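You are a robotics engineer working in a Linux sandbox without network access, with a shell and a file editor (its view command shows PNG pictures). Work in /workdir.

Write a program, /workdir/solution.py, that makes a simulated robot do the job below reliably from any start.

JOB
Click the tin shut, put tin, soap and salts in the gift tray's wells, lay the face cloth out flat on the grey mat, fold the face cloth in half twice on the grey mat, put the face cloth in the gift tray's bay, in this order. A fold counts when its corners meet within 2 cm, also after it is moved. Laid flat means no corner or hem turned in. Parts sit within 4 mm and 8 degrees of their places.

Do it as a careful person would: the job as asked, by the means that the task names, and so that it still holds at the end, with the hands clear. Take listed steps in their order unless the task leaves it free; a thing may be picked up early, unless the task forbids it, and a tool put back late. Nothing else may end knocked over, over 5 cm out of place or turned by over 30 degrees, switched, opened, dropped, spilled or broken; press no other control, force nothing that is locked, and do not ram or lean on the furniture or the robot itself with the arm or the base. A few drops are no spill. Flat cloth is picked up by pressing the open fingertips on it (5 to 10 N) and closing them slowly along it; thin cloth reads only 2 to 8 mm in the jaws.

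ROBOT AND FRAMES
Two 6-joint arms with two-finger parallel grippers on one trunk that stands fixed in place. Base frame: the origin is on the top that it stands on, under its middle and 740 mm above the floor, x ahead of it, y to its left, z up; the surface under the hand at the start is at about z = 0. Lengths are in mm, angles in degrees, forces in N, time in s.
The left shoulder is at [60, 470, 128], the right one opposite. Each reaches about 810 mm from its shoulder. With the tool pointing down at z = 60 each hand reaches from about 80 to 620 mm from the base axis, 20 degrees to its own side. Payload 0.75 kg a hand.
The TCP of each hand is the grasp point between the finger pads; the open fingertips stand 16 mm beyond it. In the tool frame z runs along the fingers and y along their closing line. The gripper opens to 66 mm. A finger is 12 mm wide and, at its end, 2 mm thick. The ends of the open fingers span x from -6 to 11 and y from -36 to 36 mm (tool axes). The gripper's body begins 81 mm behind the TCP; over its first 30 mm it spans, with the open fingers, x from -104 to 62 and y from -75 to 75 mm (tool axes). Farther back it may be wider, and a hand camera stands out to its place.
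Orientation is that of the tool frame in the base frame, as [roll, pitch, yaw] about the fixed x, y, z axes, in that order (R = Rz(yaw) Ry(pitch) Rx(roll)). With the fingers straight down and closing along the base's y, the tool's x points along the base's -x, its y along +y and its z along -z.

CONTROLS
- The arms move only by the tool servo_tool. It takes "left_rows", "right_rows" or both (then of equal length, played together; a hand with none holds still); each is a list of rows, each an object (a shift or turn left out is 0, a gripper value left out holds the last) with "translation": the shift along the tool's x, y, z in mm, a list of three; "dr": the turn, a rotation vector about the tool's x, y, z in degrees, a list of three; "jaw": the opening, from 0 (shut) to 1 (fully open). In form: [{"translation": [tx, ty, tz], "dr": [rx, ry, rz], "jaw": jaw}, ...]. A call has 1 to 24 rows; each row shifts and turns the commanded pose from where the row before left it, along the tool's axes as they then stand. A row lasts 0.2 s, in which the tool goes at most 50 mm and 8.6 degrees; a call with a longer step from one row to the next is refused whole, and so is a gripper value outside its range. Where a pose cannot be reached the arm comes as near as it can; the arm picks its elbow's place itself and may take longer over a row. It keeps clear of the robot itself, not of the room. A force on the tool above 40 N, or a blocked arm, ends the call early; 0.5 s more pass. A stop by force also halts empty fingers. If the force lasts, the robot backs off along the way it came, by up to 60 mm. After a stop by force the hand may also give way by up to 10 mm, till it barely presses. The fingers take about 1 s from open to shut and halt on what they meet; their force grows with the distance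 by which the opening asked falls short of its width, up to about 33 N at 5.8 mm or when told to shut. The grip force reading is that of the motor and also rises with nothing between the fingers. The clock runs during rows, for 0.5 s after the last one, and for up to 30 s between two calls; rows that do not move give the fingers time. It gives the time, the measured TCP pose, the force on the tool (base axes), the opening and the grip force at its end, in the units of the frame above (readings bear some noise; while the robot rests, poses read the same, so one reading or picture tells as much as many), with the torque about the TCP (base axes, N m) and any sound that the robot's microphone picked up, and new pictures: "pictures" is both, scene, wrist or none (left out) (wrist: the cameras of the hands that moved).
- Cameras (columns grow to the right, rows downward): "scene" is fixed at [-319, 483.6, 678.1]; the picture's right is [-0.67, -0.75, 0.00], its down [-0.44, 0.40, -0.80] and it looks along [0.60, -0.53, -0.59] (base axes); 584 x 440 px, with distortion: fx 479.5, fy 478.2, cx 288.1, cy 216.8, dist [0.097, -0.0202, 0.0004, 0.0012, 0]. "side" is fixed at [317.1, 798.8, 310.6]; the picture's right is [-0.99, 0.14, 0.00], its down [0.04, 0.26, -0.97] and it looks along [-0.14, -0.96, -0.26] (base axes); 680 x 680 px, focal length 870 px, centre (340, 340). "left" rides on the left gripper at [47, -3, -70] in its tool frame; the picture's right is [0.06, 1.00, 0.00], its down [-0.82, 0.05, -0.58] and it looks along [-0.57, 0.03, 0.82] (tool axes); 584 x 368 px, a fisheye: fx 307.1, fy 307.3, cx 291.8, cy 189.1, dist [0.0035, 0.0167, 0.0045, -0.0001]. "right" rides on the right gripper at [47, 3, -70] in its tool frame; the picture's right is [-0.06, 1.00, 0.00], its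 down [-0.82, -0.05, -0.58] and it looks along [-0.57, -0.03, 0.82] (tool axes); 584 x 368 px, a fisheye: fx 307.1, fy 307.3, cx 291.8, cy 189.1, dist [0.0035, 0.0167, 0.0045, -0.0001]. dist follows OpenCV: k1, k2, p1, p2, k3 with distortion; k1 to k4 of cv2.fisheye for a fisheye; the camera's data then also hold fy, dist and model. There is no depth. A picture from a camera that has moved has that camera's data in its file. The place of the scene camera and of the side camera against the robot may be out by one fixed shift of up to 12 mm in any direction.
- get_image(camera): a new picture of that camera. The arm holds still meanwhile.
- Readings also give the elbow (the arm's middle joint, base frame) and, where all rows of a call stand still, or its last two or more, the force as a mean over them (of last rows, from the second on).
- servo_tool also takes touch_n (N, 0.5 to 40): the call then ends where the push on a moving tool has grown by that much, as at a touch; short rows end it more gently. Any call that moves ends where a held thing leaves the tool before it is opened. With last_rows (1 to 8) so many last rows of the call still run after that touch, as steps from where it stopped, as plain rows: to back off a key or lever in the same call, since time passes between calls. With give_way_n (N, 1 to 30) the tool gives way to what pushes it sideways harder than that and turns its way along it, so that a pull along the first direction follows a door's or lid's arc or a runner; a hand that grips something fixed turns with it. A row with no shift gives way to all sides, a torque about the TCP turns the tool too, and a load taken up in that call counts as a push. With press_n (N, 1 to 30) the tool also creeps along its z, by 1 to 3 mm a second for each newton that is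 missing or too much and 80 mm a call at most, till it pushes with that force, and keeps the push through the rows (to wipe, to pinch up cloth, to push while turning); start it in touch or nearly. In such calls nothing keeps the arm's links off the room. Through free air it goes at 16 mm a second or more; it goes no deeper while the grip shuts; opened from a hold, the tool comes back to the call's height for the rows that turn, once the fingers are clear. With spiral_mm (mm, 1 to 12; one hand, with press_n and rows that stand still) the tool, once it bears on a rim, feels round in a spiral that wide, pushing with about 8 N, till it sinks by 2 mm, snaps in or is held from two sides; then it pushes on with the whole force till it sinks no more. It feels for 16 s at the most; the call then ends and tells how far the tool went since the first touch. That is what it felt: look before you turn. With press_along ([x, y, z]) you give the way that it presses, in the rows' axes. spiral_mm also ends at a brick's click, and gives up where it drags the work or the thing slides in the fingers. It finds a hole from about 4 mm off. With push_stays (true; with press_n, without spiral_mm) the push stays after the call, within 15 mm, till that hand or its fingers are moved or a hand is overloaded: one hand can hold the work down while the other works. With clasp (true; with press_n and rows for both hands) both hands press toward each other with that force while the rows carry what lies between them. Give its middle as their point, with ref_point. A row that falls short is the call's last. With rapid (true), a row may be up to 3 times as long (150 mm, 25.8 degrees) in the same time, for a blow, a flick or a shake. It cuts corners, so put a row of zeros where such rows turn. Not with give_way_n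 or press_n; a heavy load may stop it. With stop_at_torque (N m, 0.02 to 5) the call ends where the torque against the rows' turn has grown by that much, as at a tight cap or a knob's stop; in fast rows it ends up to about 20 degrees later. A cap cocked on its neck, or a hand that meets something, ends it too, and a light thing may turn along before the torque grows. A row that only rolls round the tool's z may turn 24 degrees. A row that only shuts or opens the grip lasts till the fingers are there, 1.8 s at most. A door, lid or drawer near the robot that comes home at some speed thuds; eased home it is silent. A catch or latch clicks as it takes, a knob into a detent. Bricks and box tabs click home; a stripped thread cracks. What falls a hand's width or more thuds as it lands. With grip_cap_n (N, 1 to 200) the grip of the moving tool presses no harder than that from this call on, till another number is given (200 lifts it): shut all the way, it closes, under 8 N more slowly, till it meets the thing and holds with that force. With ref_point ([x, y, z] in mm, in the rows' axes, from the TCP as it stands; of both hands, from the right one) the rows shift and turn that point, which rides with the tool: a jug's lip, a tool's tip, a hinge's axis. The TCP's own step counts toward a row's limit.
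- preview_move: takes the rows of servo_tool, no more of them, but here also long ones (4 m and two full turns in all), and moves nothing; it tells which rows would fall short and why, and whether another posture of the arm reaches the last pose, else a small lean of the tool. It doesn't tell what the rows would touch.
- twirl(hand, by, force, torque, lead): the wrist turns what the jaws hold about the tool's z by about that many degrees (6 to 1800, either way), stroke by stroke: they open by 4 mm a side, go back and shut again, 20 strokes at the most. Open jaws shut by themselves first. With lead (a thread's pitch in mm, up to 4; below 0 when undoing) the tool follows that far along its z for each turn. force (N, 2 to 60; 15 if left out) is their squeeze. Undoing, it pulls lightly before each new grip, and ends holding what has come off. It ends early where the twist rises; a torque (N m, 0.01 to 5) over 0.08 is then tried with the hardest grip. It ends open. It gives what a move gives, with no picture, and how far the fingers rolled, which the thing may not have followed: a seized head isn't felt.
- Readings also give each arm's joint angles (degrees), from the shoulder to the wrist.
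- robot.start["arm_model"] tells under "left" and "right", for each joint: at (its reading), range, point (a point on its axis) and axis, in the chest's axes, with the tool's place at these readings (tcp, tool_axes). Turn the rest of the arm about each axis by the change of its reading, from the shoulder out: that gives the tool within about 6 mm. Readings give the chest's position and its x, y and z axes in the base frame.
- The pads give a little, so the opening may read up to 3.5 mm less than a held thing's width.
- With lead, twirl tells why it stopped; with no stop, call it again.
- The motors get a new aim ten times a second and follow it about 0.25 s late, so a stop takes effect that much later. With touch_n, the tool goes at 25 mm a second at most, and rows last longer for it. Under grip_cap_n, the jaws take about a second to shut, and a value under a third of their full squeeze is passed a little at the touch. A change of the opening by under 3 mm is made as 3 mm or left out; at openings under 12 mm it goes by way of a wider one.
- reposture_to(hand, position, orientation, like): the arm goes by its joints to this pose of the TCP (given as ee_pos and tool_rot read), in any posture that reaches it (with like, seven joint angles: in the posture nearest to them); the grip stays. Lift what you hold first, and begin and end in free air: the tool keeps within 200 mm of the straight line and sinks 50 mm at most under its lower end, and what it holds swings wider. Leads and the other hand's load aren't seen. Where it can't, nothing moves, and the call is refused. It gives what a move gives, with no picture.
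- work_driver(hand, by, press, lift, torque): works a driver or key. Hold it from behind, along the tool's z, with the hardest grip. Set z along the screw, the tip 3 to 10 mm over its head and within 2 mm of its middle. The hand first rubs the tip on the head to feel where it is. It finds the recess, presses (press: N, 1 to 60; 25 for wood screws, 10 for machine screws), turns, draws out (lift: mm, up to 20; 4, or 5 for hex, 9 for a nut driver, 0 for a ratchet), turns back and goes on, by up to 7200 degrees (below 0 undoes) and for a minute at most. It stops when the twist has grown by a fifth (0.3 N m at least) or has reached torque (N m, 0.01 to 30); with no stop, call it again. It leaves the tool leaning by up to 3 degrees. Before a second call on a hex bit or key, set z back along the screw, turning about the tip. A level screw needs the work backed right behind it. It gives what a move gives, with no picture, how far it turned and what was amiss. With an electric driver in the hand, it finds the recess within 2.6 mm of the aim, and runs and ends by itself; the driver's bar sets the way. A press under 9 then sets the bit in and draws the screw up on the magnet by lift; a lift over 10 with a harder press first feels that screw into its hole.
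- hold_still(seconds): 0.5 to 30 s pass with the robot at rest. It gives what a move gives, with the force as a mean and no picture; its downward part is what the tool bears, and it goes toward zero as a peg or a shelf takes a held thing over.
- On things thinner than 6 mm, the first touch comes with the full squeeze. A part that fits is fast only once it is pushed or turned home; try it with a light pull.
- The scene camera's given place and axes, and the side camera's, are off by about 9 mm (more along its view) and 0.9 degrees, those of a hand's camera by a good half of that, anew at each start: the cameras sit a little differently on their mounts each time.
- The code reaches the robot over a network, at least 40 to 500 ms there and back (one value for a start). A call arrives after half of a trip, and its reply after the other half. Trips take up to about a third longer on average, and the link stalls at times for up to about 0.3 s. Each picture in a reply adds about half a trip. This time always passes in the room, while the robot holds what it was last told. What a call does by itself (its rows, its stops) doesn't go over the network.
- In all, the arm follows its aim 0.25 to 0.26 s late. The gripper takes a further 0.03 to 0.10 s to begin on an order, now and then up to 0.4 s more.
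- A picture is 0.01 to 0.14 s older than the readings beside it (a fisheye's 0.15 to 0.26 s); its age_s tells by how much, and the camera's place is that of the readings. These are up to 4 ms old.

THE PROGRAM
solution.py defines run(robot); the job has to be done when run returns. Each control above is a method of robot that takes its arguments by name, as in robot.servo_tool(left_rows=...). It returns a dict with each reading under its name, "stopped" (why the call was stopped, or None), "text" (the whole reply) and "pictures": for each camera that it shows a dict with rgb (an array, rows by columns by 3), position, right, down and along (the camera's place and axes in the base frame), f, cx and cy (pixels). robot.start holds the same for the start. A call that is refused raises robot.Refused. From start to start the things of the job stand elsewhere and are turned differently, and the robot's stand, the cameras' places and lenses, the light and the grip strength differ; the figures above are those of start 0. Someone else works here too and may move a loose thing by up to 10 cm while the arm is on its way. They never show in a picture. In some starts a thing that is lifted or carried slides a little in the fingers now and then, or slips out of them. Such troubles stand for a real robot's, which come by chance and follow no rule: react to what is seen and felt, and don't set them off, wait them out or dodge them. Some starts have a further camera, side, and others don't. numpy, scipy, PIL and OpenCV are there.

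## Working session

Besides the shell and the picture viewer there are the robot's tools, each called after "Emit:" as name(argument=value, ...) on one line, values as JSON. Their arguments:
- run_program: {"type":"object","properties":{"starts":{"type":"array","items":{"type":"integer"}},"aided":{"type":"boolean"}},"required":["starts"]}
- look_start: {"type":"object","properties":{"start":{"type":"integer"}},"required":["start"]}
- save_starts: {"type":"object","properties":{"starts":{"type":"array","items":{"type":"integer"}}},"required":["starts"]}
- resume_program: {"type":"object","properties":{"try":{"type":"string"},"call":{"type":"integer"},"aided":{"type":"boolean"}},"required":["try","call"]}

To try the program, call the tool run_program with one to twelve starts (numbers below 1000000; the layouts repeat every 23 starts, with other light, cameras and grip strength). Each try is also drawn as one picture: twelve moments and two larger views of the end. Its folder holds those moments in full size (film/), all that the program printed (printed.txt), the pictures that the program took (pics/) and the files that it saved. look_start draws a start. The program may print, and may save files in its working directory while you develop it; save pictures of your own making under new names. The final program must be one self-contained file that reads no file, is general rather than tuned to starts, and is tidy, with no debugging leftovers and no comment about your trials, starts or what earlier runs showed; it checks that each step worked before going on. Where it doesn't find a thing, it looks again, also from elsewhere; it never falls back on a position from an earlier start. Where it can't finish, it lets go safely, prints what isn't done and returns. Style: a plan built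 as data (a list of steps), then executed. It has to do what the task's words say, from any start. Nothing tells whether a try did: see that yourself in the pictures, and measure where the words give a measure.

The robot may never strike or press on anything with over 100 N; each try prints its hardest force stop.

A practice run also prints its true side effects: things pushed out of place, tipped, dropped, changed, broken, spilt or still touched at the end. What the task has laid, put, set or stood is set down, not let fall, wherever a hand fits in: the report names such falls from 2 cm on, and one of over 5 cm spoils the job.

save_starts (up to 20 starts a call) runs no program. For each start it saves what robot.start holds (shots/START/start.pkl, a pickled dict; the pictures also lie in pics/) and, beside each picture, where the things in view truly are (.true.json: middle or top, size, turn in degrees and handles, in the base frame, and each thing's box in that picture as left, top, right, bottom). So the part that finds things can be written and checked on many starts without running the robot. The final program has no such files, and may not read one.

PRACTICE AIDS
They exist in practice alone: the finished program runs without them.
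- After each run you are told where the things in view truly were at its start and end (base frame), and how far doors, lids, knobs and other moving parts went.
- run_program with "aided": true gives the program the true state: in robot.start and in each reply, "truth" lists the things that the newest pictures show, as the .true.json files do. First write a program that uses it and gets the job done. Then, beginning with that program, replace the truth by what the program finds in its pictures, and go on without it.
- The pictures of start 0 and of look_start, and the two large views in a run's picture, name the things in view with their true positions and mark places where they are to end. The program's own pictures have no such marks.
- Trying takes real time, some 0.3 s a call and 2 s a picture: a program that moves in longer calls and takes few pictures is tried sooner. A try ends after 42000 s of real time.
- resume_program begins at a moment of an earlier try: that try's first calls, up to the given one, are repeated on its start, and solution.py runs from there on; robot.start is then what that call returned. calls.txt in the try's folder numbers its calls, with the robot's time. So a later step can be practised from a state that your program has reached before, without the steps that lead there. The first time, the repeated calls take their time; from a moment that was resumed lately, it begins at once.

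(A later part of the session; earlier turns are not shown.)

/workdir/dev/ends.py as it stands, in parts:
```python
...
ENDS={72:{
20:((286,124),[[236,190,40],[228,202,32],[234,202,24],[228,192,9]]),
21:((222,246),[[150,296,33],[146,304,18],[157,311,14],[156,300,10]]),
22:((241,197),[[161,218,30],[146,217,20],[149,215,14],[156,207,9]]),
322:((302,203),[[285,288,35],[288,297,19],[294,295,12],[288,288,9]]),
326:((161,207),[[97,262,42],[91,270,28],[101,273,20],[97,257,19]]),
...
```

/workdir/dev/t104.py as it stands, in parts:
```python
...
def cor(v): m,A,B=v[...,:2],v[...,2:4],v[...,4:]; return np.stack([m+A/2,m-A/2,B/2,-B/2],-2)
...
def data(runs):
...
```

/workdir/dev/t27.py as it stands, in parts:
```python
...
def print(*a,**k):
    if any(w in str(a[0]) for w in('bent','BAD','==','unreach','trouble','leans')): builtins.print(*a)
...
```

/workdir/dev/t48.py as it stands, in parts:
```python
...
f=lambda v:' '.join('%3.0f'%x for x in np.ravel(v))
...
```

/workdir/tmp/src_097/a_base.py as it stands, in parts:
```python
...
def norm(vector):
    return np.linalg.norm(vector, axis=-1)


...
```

```bash
cd /workdir && cat dev/t104.py; cat dev/tell.py; cat dev/passive.py; grep '^!' runs/094_start527/trace.txt | tail -22 | cut -c1-220
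```

```text
import sys,re,glob,numpy as np,itertools
exec(open('/workdir/dev/t48.py').read().split('import os')[0]); exec(open('/workdir/dev/ends.py').read())
vec=lambda Q:np.r_[(Q[:2].mean(0)-Q[2:].mean(0)),(Q[0]-Q[1]),(Q[2]-Q[3])]
def cor(v): m,A,B=v[...,:2],v[...,2:4],v[...,4:]; return np.stack([m+A/2,m-A/2,B/2,-B/2],-2)
def mx(v): Q=cor(v); return np.linalg.norm(Q[...,:,None,:]-Q[...,None,:,:],axis=-1).max((-1,-2))
def data(runs):
    M,B=[],[]
    for r in runs:
        if r in ENDS:
            for s,(m,C) in ENDS[r].items():
                C=np.array(C,float); o=C[:,:2].mean(0)-m; a=np.arctan2(o[1],o[0])-np.pi/4
                al=np.array([np.cos(a),np.sin(a)]); ac=np.array([al[1],-al[0]]); B.append(vec((C[:,:2]-C[:,:2].mean(0))@np.array([al,ac]).T))
            continue
        for d in sorted(glob.glob('/workdir/runs/%03d_*'%r)):
            T=[l[1:].strip() for l in open(d+'/trace.txt') if l.startswith('!')]
            for tag,X in(('wiped',M),('bay',B)):
                l=[four(l) for l in T if l.startswith(tag)]
                if l and l[-1]: X.append(vec(l[-1][1][:,:2]))
    return np.array(M),np.array(B)
if __name__=='__main__':
    M,B=data(list(map(int,sys.argv[1:]))); print('p t A B'); print('mat',len(M),M.mean(0),M.std(0),(mx(M)<=20).mean()); print('bay',len(B),B.mean(0),B.std(0),(mx(B)<=20).mean())
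    rng=np.random.default_rng(0); J=lambda X:(X[None]+rng.normal(0,1.3,(150,)+X.shape)).reshape(-1,6); m,b=J(M),J(B)
    def ev(p,t,s,u):
        d=np.r_[p,t,s,s+u,s,s-u]; return (mx(m+d)<=20).mean(),(mx(b+d)<=20).mean()
    print('now',np.round(np.array(ev(0,0,0,0))*100))
    res=sorted(((np.prod(ev(*k)),k) for k in itertools.product((-3,-1.5,0,1.5),(-1.5,0,1.5,3),(-2,-1,0,1),(-6,-4,-2,0))),reverse=True)
    for r,k in res[:10]: print('p t skew over',k,'%.3f'%r,np.round(np.array(ev(*k))*100))
    for k in [(0,0,0,-2),(0,0,0,-4),(0,1.5,0,0),(0,1.5,0,-2)]: print(k,np.round(np.array(ev(*k))*100))

def corners_now(rig,cam='side'):
    r=rig.robot
    o=r.get_image(camera=cam if cam in r.start['pictures'] else 'scene'); t=truth(o,'face cloth')
    if t is None: t=truth(r.get_image(camera='scene'),'face cloth')
    return t
def tell(F,way=None):
    t=corners_now(F.world.rig)
    if t is None: return 'unseen'
    C=np.array(t['own_corners']); print('   cloth',C.astype(int).tolist(),t['lies_open'],t['top_z'])
    D=norm(C[:,None,:2]-C[None,:,:2]); o=t['lies_open']
    if D.max()<120:
        a=np.array([0,1.]) if way is None else way; Q=(C[:,:2]-C[:,:2].mean(0))@np.array([a,-across(a)]).T
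        return '<4:%.0f al%s ac%s z%s top%.0f>'%(D.max(),Q[:,0].round().astype(int),Q[:,1].round().astype(int),C[:,2].astype(int),t['top_z'])
    if max(D[1,2],D[0,3])<60: return '<2: %s %s>'%((C[2]-C[1]).astype(int),(C[3]-C[0]).astype(int))
    return '<%.2f %s>'%(o,norm(C-np.roll(C,-1,0)).round().astype(int))

def corners_now(rig,cam=None):
    return getattr(rig.robot,'_cloth',None)
!  plan 10 [(0, 45, 8)] -288,11,3 -275,-3,13 -1,8,14 -10,-2,7
!  corner [-1.2 -1.9]
!  took [7.5] [array([2., 2., 5.])] -287,27,12 -290,7,27 -24,1,14 -34,-8,8
!  taut [array([ 191.1, -319.1,   18.4])] -265,28,28 -255,2,45 -3,0,14 -13,-10,8
!  corner [-7.8 -7.5]
!  apex ['43.6'] -156,35,118 -137,9,136 2,6,14 -7,-3,8
!  down [array([ 0., -0., -0.])] -48,26,49 -20,-1,36 2,6,14 -7,-3,7
!  open -24,12,43 -12,-4,25 2,6,14 -7,-3,8
!  done -18,6,29 -11,-8,13 2,6,11 -7,-3,7 <4:20 al[-9 -3 11  1] ac[ 6 -8  6 -4] z[29 13 11  7] top39>
!  wiped -18,6,28 -11,-8,13 2,5,11 -7,-3,7 <4:20 al[-9 -3 11  1] ac[ 6 -8  6 -3] z[28 13 11  7] top38>
!  square [140. 141. 146. 138.] 10.1
!  lines 0.038
!  stroked <4:19 al[-7 -3 10  1] ac[ 4 -8  6 -2] z[27 13 11  7] top38> [151. -75.]
!  stroked <4:18 al[-6 -3  9  0] ac[ 1 -7  7 -2] z[27 13 11  7] top36> [149. -75.]
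!  square [139. 141. 146. 138.] 9.9
!  stack [ 158. -107.    0.  -88.   13.   -4.] [-6.9 -2. ] -13,12,27 -10,4,13 2,18,11 -7,9,7
!  took 10.2 [ 9. -4. 10.] <4:13 al[-2 -4  9 -3] ac[ 4 -1 -2  0] z[45 24 27 20] top45>
!  hang 9.4 <4:13 al[-2 -4  9 -4] ac[ 4 -1 -2  0] z[226 205 208 202] top227> [288. 204. 223. -81.  14.  -2.] [182. 285.  19. -81.  14.  -2.]
!  laid 9.3 <4:15 al[-2 -4 10 -4] ac[ 4  0 -4  1] z[58 38 41 34] top59>
!  free <4:23 al[-6 -3 10 -1] ac[ -4 -10   8   6] z[31 16 15 10] top46>
!  bay <4:23 al[-6 -3 10 -1] ac[ -4 -10   8   6] z[31 16 15 10] top46> [-2.  5.]
!  square [137. 134. 139. 139.] 7.8
```

```bash
cd /workdir && T=stroked,took,hang,laid,bay python3 dev/t48.py 94 76 | cut -c1-260; cat dev/t49.py
```

```text
start variant         | fold1 R(s,x) L(s,x) | max c0-c1 | c2-c3 | mov-lie  z0 || bay max ...
502                 | 10  12   4  -8 || 12:  -6  10 |  4   6 | -6   0 z23 || 10:  -6   8 |  4   7 | -5  -2 z24 || 12:  -2   8 | 10   4 | -2   4 z44 || 12:  -2   8 | 11   4 | -2   4 z222 || 12:   1   7 | 12   0 | -0   6 z56 || 14:  -3  13 | 11  -4 |  1  -4 z32
527                 | 13  14   9 -10 || 20:  -6  14 | 10   9 |-12  -2 z28 || 18:  -3   8 |  9   9 | -9  -6 z27 || 13:   2   5 | 12  -2 | -6   2 z45 || 13:   2   5 | 13  -2 | -6   2 z226 || 15:   2   4 | 14  -5 | -6   4 z58 || 23:  -3   6 | 11   2 | -9 -14 z31
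550                 |  7   8   1  -7 || 16: -15   5 |  2   6 | -6   2 z23 || 15: -15   2 |  2   6 | -6   0 z25 || 16: -15   6 |  2  -5 |  2   2 z49 || 16: -15   6 |  2  -5 |  4   2 z226 || 17: -15   7 | -1  -4 |  3   2 z63 || 16: -16  -1 |  6   5 | -2  -7 z35
601                 | 12  12   6 -10 || 20:  -7  14 |  8  10 |-12  -2 z28 || 19:  -3  10 |  8   9 |-10  -4 z27 || 12:   1   5 |  9   0 | -7   2 z45 || 12:   0   5 |  9   0 | -6   2 z229 || 13:  -2   5 |  8   0 | -8   0 z59 || 18:  -2  10 | 11   1 | -6  -8 z34
602                 |  6   4   1  -8 || 15: -15  -1 |  3   7 |  3   5 z21 || 15: -15  -2 |  2   7 |  2   4 z21 || 14: -12   0 |  6  -3 |  2  10 z47 || 13: -12  -2 |  6  -3 |  2   8 z222 || 14: -13   0 |  4  -2 |  4   5 z62 || 16: -12  -1 |  6   6 |  6   0 z31
603                 | 12   4  11 -15 || 17:  -9   4 | 11  13 | -5   2 z25 || 17:  -9   2 | 11  13 | -5   0 z26 || 16:  -7   9 | 15  -4 | -1   0 z47 || 16:  -7   8 | 16  -4 | -0   0 z228 || 15:  -4  10 | 13  -8 | -0   0 z61 || 22:  -5   7 | 16  15 |  2   3 z31
604                 | 12   7   5 -13 || 15: -15   4 |  5  10 | -1   2 z27 || 14: -14   1 |  4  11 |  0   1 z25 || 15:  -1  16 |  6  -4 |  6   0 z47 || 14:  -2  14 |  5  -5 |  6  -0 z230 || 14:   2  14 |  2  -9 |  6  -2 z62 || 19:  -9   0 |  9  -4 |  7 -10 z28
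605                 |  9   8   4 -11 || 16: -15   4 |  6   9 | -2   4 z24 || 15: -14   4 |  5   9 | -2   4 z24 || 18:  -5  18 |  6  -6 |  2   6 z42 || 15:  -5  14 |  8  -6 |  2   2 z216 || 15:  -3  15 |  7  -8 |  3   0 z58 || 19: -13   5 | 12  -1 |  6   3 z45
606                 |  9   6   5  -9 || 15: -13   3 |  6   8 |  2   6 z21 || 15: -13   1 |  6   8 |  2   6 z21 || 15:  -9   8 | 12  -4 |  4   4 z43 || 15: -10   6 | 12  -4 |  4   5 z225 || 15: -11  -5 | 13   6 | -3   6 z57 || 13: -13  -2 |  7   4 |  1  -2 z28
607                 |  8   8   4  -8 || 15: -13   9 |  4   5 | -6  -1 z24 || 15: -13   8 |  4   5 | -6  -2 z23 || 18: -10  14 |  8  -9 | -1   4 z47 || 17: -10  14 | 10  -6 | -2   2 z226 || 17:   4  18 |  5 -10 | -2   2 z60 || 14: -13   3 | 10   7 | -0  -5 z42
703                 | 12  13   8 -12 || 20: -12  10 |  9  12 |  0  10 z23 || 17: -12   6 |  8  11 |  0   8 z21 || 11:  -7   6 |  8  -1 |  4   4 z37 || 12:  -8   6 |  8  -2 |  4   4 z219 || 10:   0   8 |  4  -7 |  4   0 z51 || 17:  -5  16 | 12  -2 |  4   6 z29
706                 | 12   6   7 -13 || 13:  -9   2 |  7  10 | -5   4 z22 || 13:  -8   2 |  6  10 | -5   2 z24 || 17:  -5   8 |  1  -8 |  7   8 z44 || 17:  -6  10 |  1  -9 |  6   8 z227 || 13:  -8   8 |  4  -6 |  4   6 z59 || 17:  -9   1 | 13  -3 |  5  -3 z42
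403                 | 12  13   9 -10 || 13: -11   1 |  5  12 | -3   4 z21 || 13: -10   6 | 10  -6 |  2   6 z45 || 13:  -9   5 |  8  -5 |  0   5 z230 || 14:  -4   8 |  7 -12 |  4   2 z59 || 19:  -5   4 | 19   4 |  7  -4 z26
404                 | 10  12   6 -11 || 13: -11   7 |  6   9 | -2   1 z24 || 14:  -6  12 | 12  -8 |  2   0 z47 || 14:  -7  11 | 12  -7 |  2   1 z229 || 17:   1  14 |  5 -16 |  3   0 z61 || 17:  -7  11 | 15   7 |  5  -1 z28
405                 | 10   8  10 -11 || 13:  -6   5 | 10   8 | -4   0 z24 || 11:  -6   9 |  4  -4 |  2   2 z49 ||  9:  -6   7 |  4  -4 |  2   2 z222 ||  9:  -9   3 |  4  -2 | -0   2 z64 ||  9:  -6   6 |  6   3 |  0   2 z34
406                 | 11  10   7 -11 || 19:  -8   7 |  8   9 |-10  -3 z28 || 16:  -7   9 | 13   2 | -5   2 z49 || 15:  -7   9 | 14   1 | -4   1 z228 || 17:   1  11 | 13 -11 | -1   3 z63 || 18:  -6   7 | 10   7 | -6  -9 z31
407                 |  4   5   3  -5 || 21: -21   5 |  2   3 | -4   3 z22 || 18: -15  10 |  2   0 | -0  -3 z47 || 17: -14   9 |  3   0 |  0  -2 z227 || 17: -16   7 |  3   0 | -2  -4 z61 || 17: -17   0 |  1  -9 | -1  -8 z31
408                 | 15  11   7 -15 || 18: -10   6 | 10  15 |  0   2 z23 || 17:  -7  10 | 12  -2 |  6   0 z39 || 18:  -8   8 | 12  -2 |  8   0 z219 || 18: -12   3 | 12   7 |  4   3 z54 || 17:  -8   1 | 12   1 |  4  -9 z28
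409                 |  9   8   6 -12 || 16:  -9   5 |  7   9 | -7  -1 z24 || 15:  -7  11 |  7  -1 | -5   3 z47 || 14:  -9  10 |  7   2 | -5   2 z228 || 13:  -6  10 |  2  -2 | -6   2 z61 || 17:  -6   6 |  5  -5 | -2 -12 z30
410                 | 12  13   9  -9 || 15: -11  10 |  9   6 | -5   0 z24 || 19: -10  15 |  9  -4 | -2   6 z45 || 18: -11  14 | 10  -2 | -4   2 z224 || 18:  -3  18 |  7  -8 | -1   3 z59 || 16:  -8   5 | 12  -4 |  0  -8 z29
411                 |  9   9   6 -11 || 12:  -8   6 |  6   8 | -4   4 z25 || 11:  -3   8 |  8   0 |  4   4 z37 ||  9:  -3   8 |  7   0 |  3   4 z222 ||  9:  -3   8 |  7  -1 |  3   2 z51 || 16:  -7   6 |  9 -12 |  3  -4 z39
412                 | 13  13   7  -9 || 16:  -5  15 |  7   7 | -5   3 z27 || 14:   1  10 |  8   1 |  2   6 z34 || 11:   0   8 |  8   0 |  4   4 z216 || 12:   2   8 |  8  -2 |  4   5 z49 || 17:  -2  17 |  6   1 | -2  -3 z29
413                 | 11  11   6  -8 || 21: -19   7 |  7   7 | -5   9 z24 || 19: -12   9 | 11  -6 |  2   8 z34 || 18: -12   8 | 12  -4 |  0   8 z211 || 18:  -6  12 |  6 -11 |  6   6 z46 || 16: -14   7 | 11   5 | -0   7 z30
414                 | 12  11   6 -11 || 14: -11   8 |  6  10 | -2   2 z24 || 18:  -5  14 |  5  -9 |  1   6 z45 || 17:  -6  14 |  6  -6 | -2   6 z224 || 18: -12   8 |  8  -7 | -4   4 z62 || 17:  -8   8 | 12  -4 |  2  -6 z30
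import sys,re,glob,numpy as np
exec(open('/workdir/dev/t48.py').read().split('import os')[0])
print('start | mat al | mat ac | took gap z | hang z | laid gap z | d_al | d_ac')
for run in sys.argv[1:]:
  for d in sorted(glob.glob('/workdir/runs/%03d_*'%int(run)),key=lambda d:int(d.split('start')[1])):
    T=[l[1:].strip() for l in open(d+'/trace.txt') if l.startswith('!')]; g=lambda t:[l for l in T if l.startswith(t)]
    try:
        st=g('stack')[-1]; Q=q(st); Q[:,:2]-=Q[:,:2].mean(0); tk=four(g('took')[-1])[1]; h=four(g('hang')[-1])[1]; la=four(g('laid')[-1])[1]; m,fr=four((g('free') or g('bay'))[-1])
    except Exception as e: continue
    D=np.linalg.norm(Q[:,None,:2]-Q[None,:,:2],axis=-1).max()
    print('%3s %s %2.0f>%2d|%s|%s|%4s%s|%s|%4s%s|%s|%s'%(d.split('start')[1],st.split(']')[0][7:].split()[3:4],D,m,f(Q[:,0]),f(Q[:,1]),g('took')[-1].split()[1],f(tk[:,2]),f(h[:,2]-h[:,2].min()),g('laid')[-1].split()[1],f(la[:,2]),f(fr[:,0]-Q[:,0]),f(fr[:,1]-Q[:,1])))
```

```bash
cd /workdir && ls runs/097_start712/pics/*.png | tail -8; ls runs/097_start712/film; python3 - <<'E'
import cv2,glob,numpy as np
rows=[]
for s in (712,717):
    P=sorted(glob.glob('/workdir/runs/097_start%d/pics/*.png'%s))
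    L=[p for p in P if 'left' in p][-3:]; R=[p for p in P if 'right' in p][-1:]
    print(R,L)
    rows.append(np.hstack([cv2.imread(p) for p in R+[L[0],L[-1]]]))
cv2.imwrite('/workdir/tmp/m1.png',np.vstack(rows))
E
```

```text
runs/097_start712/pics/187_right.png
runs/097_start712/pics/188_right.png
runs/097_start712/pics/201_right.png
runs/097_start712/pics/202_right.png
runs/097_start712/pics/206_left.png
runs/097_start712/pics/207_left.png
runs/097_start712/pics/218_left.png
runs/097_start712/pics/219_left.png
00_0s.png
01_35s.png
02_57s.png
03_89s.png
04_112s.png
05_134s.png
06_175s.png
07_209s.png
08_265s.png
09_333s.png
10_397s.png
11_490s.png
['/workdir/runs/097_start712/pics/202_right.png'] ['/workdir/runs/097_start712/pics/207_left.png', '/workdir/runs/097_start712/pics/218_left.png', '/workdir/runs/097_start712/pics/219_left.png']
['/workdir/runs/097_start717/pics/223_right.png'] ['/workdir/runs/097_start717/pics/226_left.png', '/workdir/runs/097_start717/pics/237_left.png', '/workdir/runs/097_start717/pics/238_left.png']
```

View /workdir/tmp/m1.png

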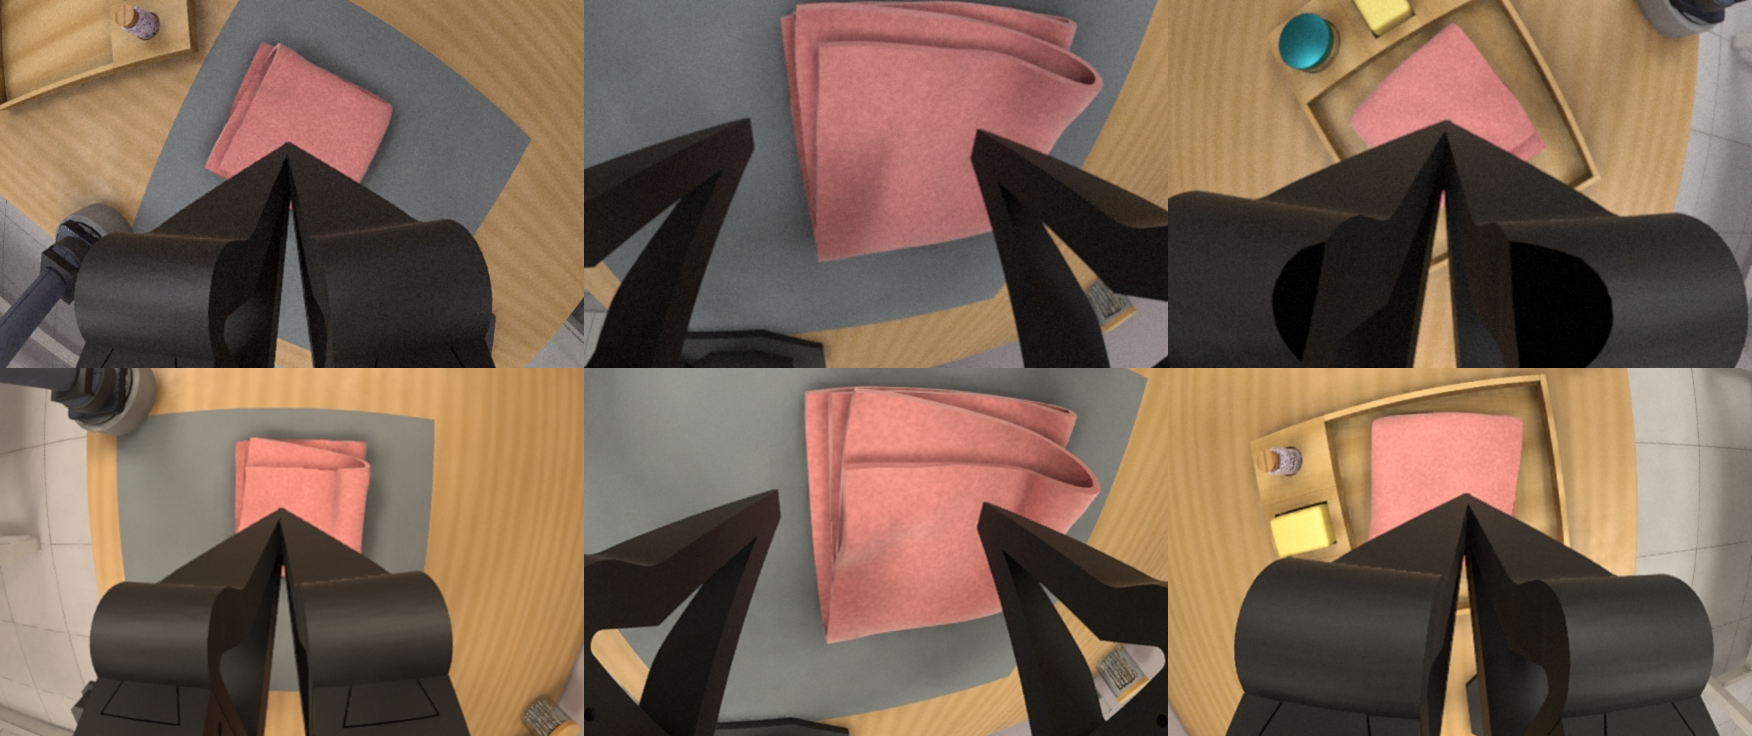

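```bash
cd /workdir && cat > dev/t117.py <<'E'
import sys
exec(open('/workdir/dev/t104.py').read().split("if __name__")[0])
print(sorted(ENDS))
runs=[70,71,72,73,74,75,76,80,83,84,85,94,97]
tot=0
for r in runs:
    M,B=data([r])
    if not len(B): continue
    tot+=len(B)
    for i,v in enumerate(B):
        Q=cor(v); D=np.linalg.norm(Q[:,None]-Q[None],axis=-1)
        if D.max()>19.5:
            a,b=np.unravel_index(D.argmax(),D.shape)
            R=Q-Q[1:3].mean(0)
            print(r,'%4.1f'%D.max(),'pair',a,b,'| c0',f(R[0]),'| c1',f(R[1]),'| c2',f(R[2]),'| c3',f(R[3]), '|| w/o c0 %4.1f  w/o c3 %4.1f'%(D[1:,1:].max(),D[:3,:3].max()))
print(tot)
M,B=data(runs)
for n,X in(('mat',M),('bay',B)):
    Q=cor(X); R=Q-Q[:,1:3].mean(1)[:,None]
    print(n,len(X),'median',np.median(R,0).round(1).tolist(),'sd',R.std(0).round(1).tolist())
E
python3 dev/t117.py
```

```text
[72, 73, 75, 80, 85, 97]
70 21.1 pair 1 3 | c0 -14  -0 | c1   2  -0 | c2  -2   0 | c3 -16  10 || w/o c0 21.1  w/o c3 17.0
70 19.8 pair 2 3 | c0  -8  -1 | c1   2  -3 | c2  -2   3 | c3 -16 -11 || w/o c0 19.8  w/o c3 10.2
70 22.6 pair 2 3 | c0  -8  -6 | c1   0  -6 | c2   0   6 | c3 -16 -10 || w/o c0 22.6  w/o c3 14.4
70 21.0 pair 1 3 | c0 -10  -4 | c1   2  -2 | c2  -2   2 | c3 -17 -10 || w/o c0 21.0  w/o c3 12.2
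70 21.9 pair 0 2 | c0 -16  14 | c1  -0   2 | c2   0  -2 | c3 -10  -8 || w/o c0 13.5  w/o c3 21.9
71 19.7 pair 1 3 | c0  -6  -6 | c1   2  -4 | c2  -2   4 | c3 -16   4 || w/o c0 19.7  w/o c3 10.8
72 21.2 pair 2 3 | c0  -8   7 | c1  -2  -6 | c2   2   6 | c3 -14  -8 || w/o c0 21.2  w/o c3 13.4
73 19.7 pair 0 1 | c0  -5  15 | c1   1  -4 | c2  -1   4 | c3 -18   1 || w/o c0 19.0  w/o c3 19.7
73 23.2 pair 1 2 | c0  -6   1 | c1  -8  -9 | c2   8   9 | c3  -3   7 || w/o c0 23.2  w/o c3 23.2
74 22.5 pair 1 3 | c0 -13   4 | c1   2   0 | c2  -2   0 | c3 -19  -8 || w/o c0 22.5  w/o c3 15.5
74 28.4 pair 0 1 | c0  -9  18 | c1  -4 -10 | c2   4  10 | c3  -7   7 || w/o c0 21.5  w/o c3 28.4
75 20.6 pair 1 3 | c0  -4  11 | c1  -5  -8 | c2   5   8 | c3  -4  12 || w/o c0 20.6  w/o c3 19.4
75 25.1 pair 1 3 | c0  -2   3 | c1   8   2 | c2  -8  -2 | c3 -17  -0 || w/o c0 25.1  w/o c3 17.5
75 19.9 pair 1 3 | c0  -6   0 | c1   3  -4 | c2  -3   4 | c3 -16   3 || w/o c0 19.9  w/o c3 10.0
75 21.5 pair 1 3 | c0  -7   0 | c1   2  -2 | c2  -2   2 | c3  -9  16 || w/o c0 21.5  w/o c3  8.5
80 20.0 pair 1 3 | c0 -12   7 | c1   5   3 | c2  -5  -3 | c3 -12  -8 || w/o c0 20.0  w/o c3 17.0
80 24.3 pair 1 3 | c0  -8   7 | c1   5   2 | c2  -5  -2 | c3 -20   0 || w/o c0 24.3  w/o c3 13.6
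80 28.3 pair 0 3 | c0 -15  16 | c1  -0   1 | c2   0  -1 | c3 -15 -13 || w/o c0 20.0  w/o c3 22.0
80 23.3 pair 1 3 | c0  -3   9 | c1   7   2 | c2  -7  -2 | c3 -17   1 || w/o c0 23.3  w/o c3 14.0
83 28.6 pair 1 3 | c0   2  -1 | c1  10  -3 | c2 -10   3 | c3  -8  20 || w/o c0 28.6  w/o c3 19.9
83 22.8 pair 1 3 | c0 -16  14 | c1   0   2 | c2  -0  -2 | c3 -22  -4 || w/o c0 22.8  w/o c3 22.6
84 20.6 pair 0 1 | c0 -15  12 | c1   1  -0 | c2  -1   0 | c3 -13  12 || w/o c0 19.1  w/o c3 20.6
84 23.3 pair 1 3 | c0  -6  -2 | c1   2  -4 | c2  -2   4 | c3 -16  12 || w/o c0 23.3  w/o c3  7.6
84 21.8 pair 0 1 | c0  -8  16 | c1  -2  -6 | c2   2   6 | c3 -10  10 || w/o c0 18.4  w/o c3 21.8
84 22.4 pair 0 3 | c0 -10  -9 | c1  -3  -6 | c2   3   6 | c3  -6  13 || w/o c0 19.2  w/o c3 19.8
85 31.1 pair 0 1 | c0 -10  28 | c1   2  -0 | c2  -2   0 | c3  -9   5 || w/o c0 12.8  w/o c3 31.1
85 19.8 pair 2 3 | c0  -6   3 | c1  -5  -8 | c2   5   8 | c3  -9  -6 || w/o c0 19.8  w/o c3 19.2
94 22.2 pair 1 2 | c0 -10  -3 | c1  -6  -9 | c2   6   9 | c3  -4   7 || w/o c0 22.2  w/o c3 22.2
94 21.9 pair 2 3 | c0  -7   3 | c1  -2  -4 | c2   2   4 | c3 -14 -11 || w/o c0 21.9  w/o c3  9.1
94 20.0 pair 1 3 | c0  -6  -4 | c1   4  -4 | c2  -4   4 | c3 -12   8 || w/o c0 20.0  w/o c3 10.6
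97 34.8 pair 1 3 | c0 -19   3 | c1   0  -0 | c2  -0   0 | c3 -10  33 || w/o c0 34.8  w/o c3 19.8
97 24.0 pair 0 1 | c0 -20  13 | c1   1   2 | c2  -1  -2 | c3  -6  -6 || w/o c0 10.8  w/o c3 24.0
151
mat 80 median [[-12.5, 3.5], [0.0, -2.0], [0.0, 2.0], [-6.5, -6.5]] sd [[3.5, 4.3], [2.5, 2.2], [2.5, 2.2], [2.3, 3.3]]
bay 151 median [[-8.5, 3.0], [0.5, -2.9], [-0.5, 2.9], [-11.0, 1.5]] sd [[3.3, 5.7], [2.8, 2.9], [2.8, 2.9], [4.3, 6.6]]
```

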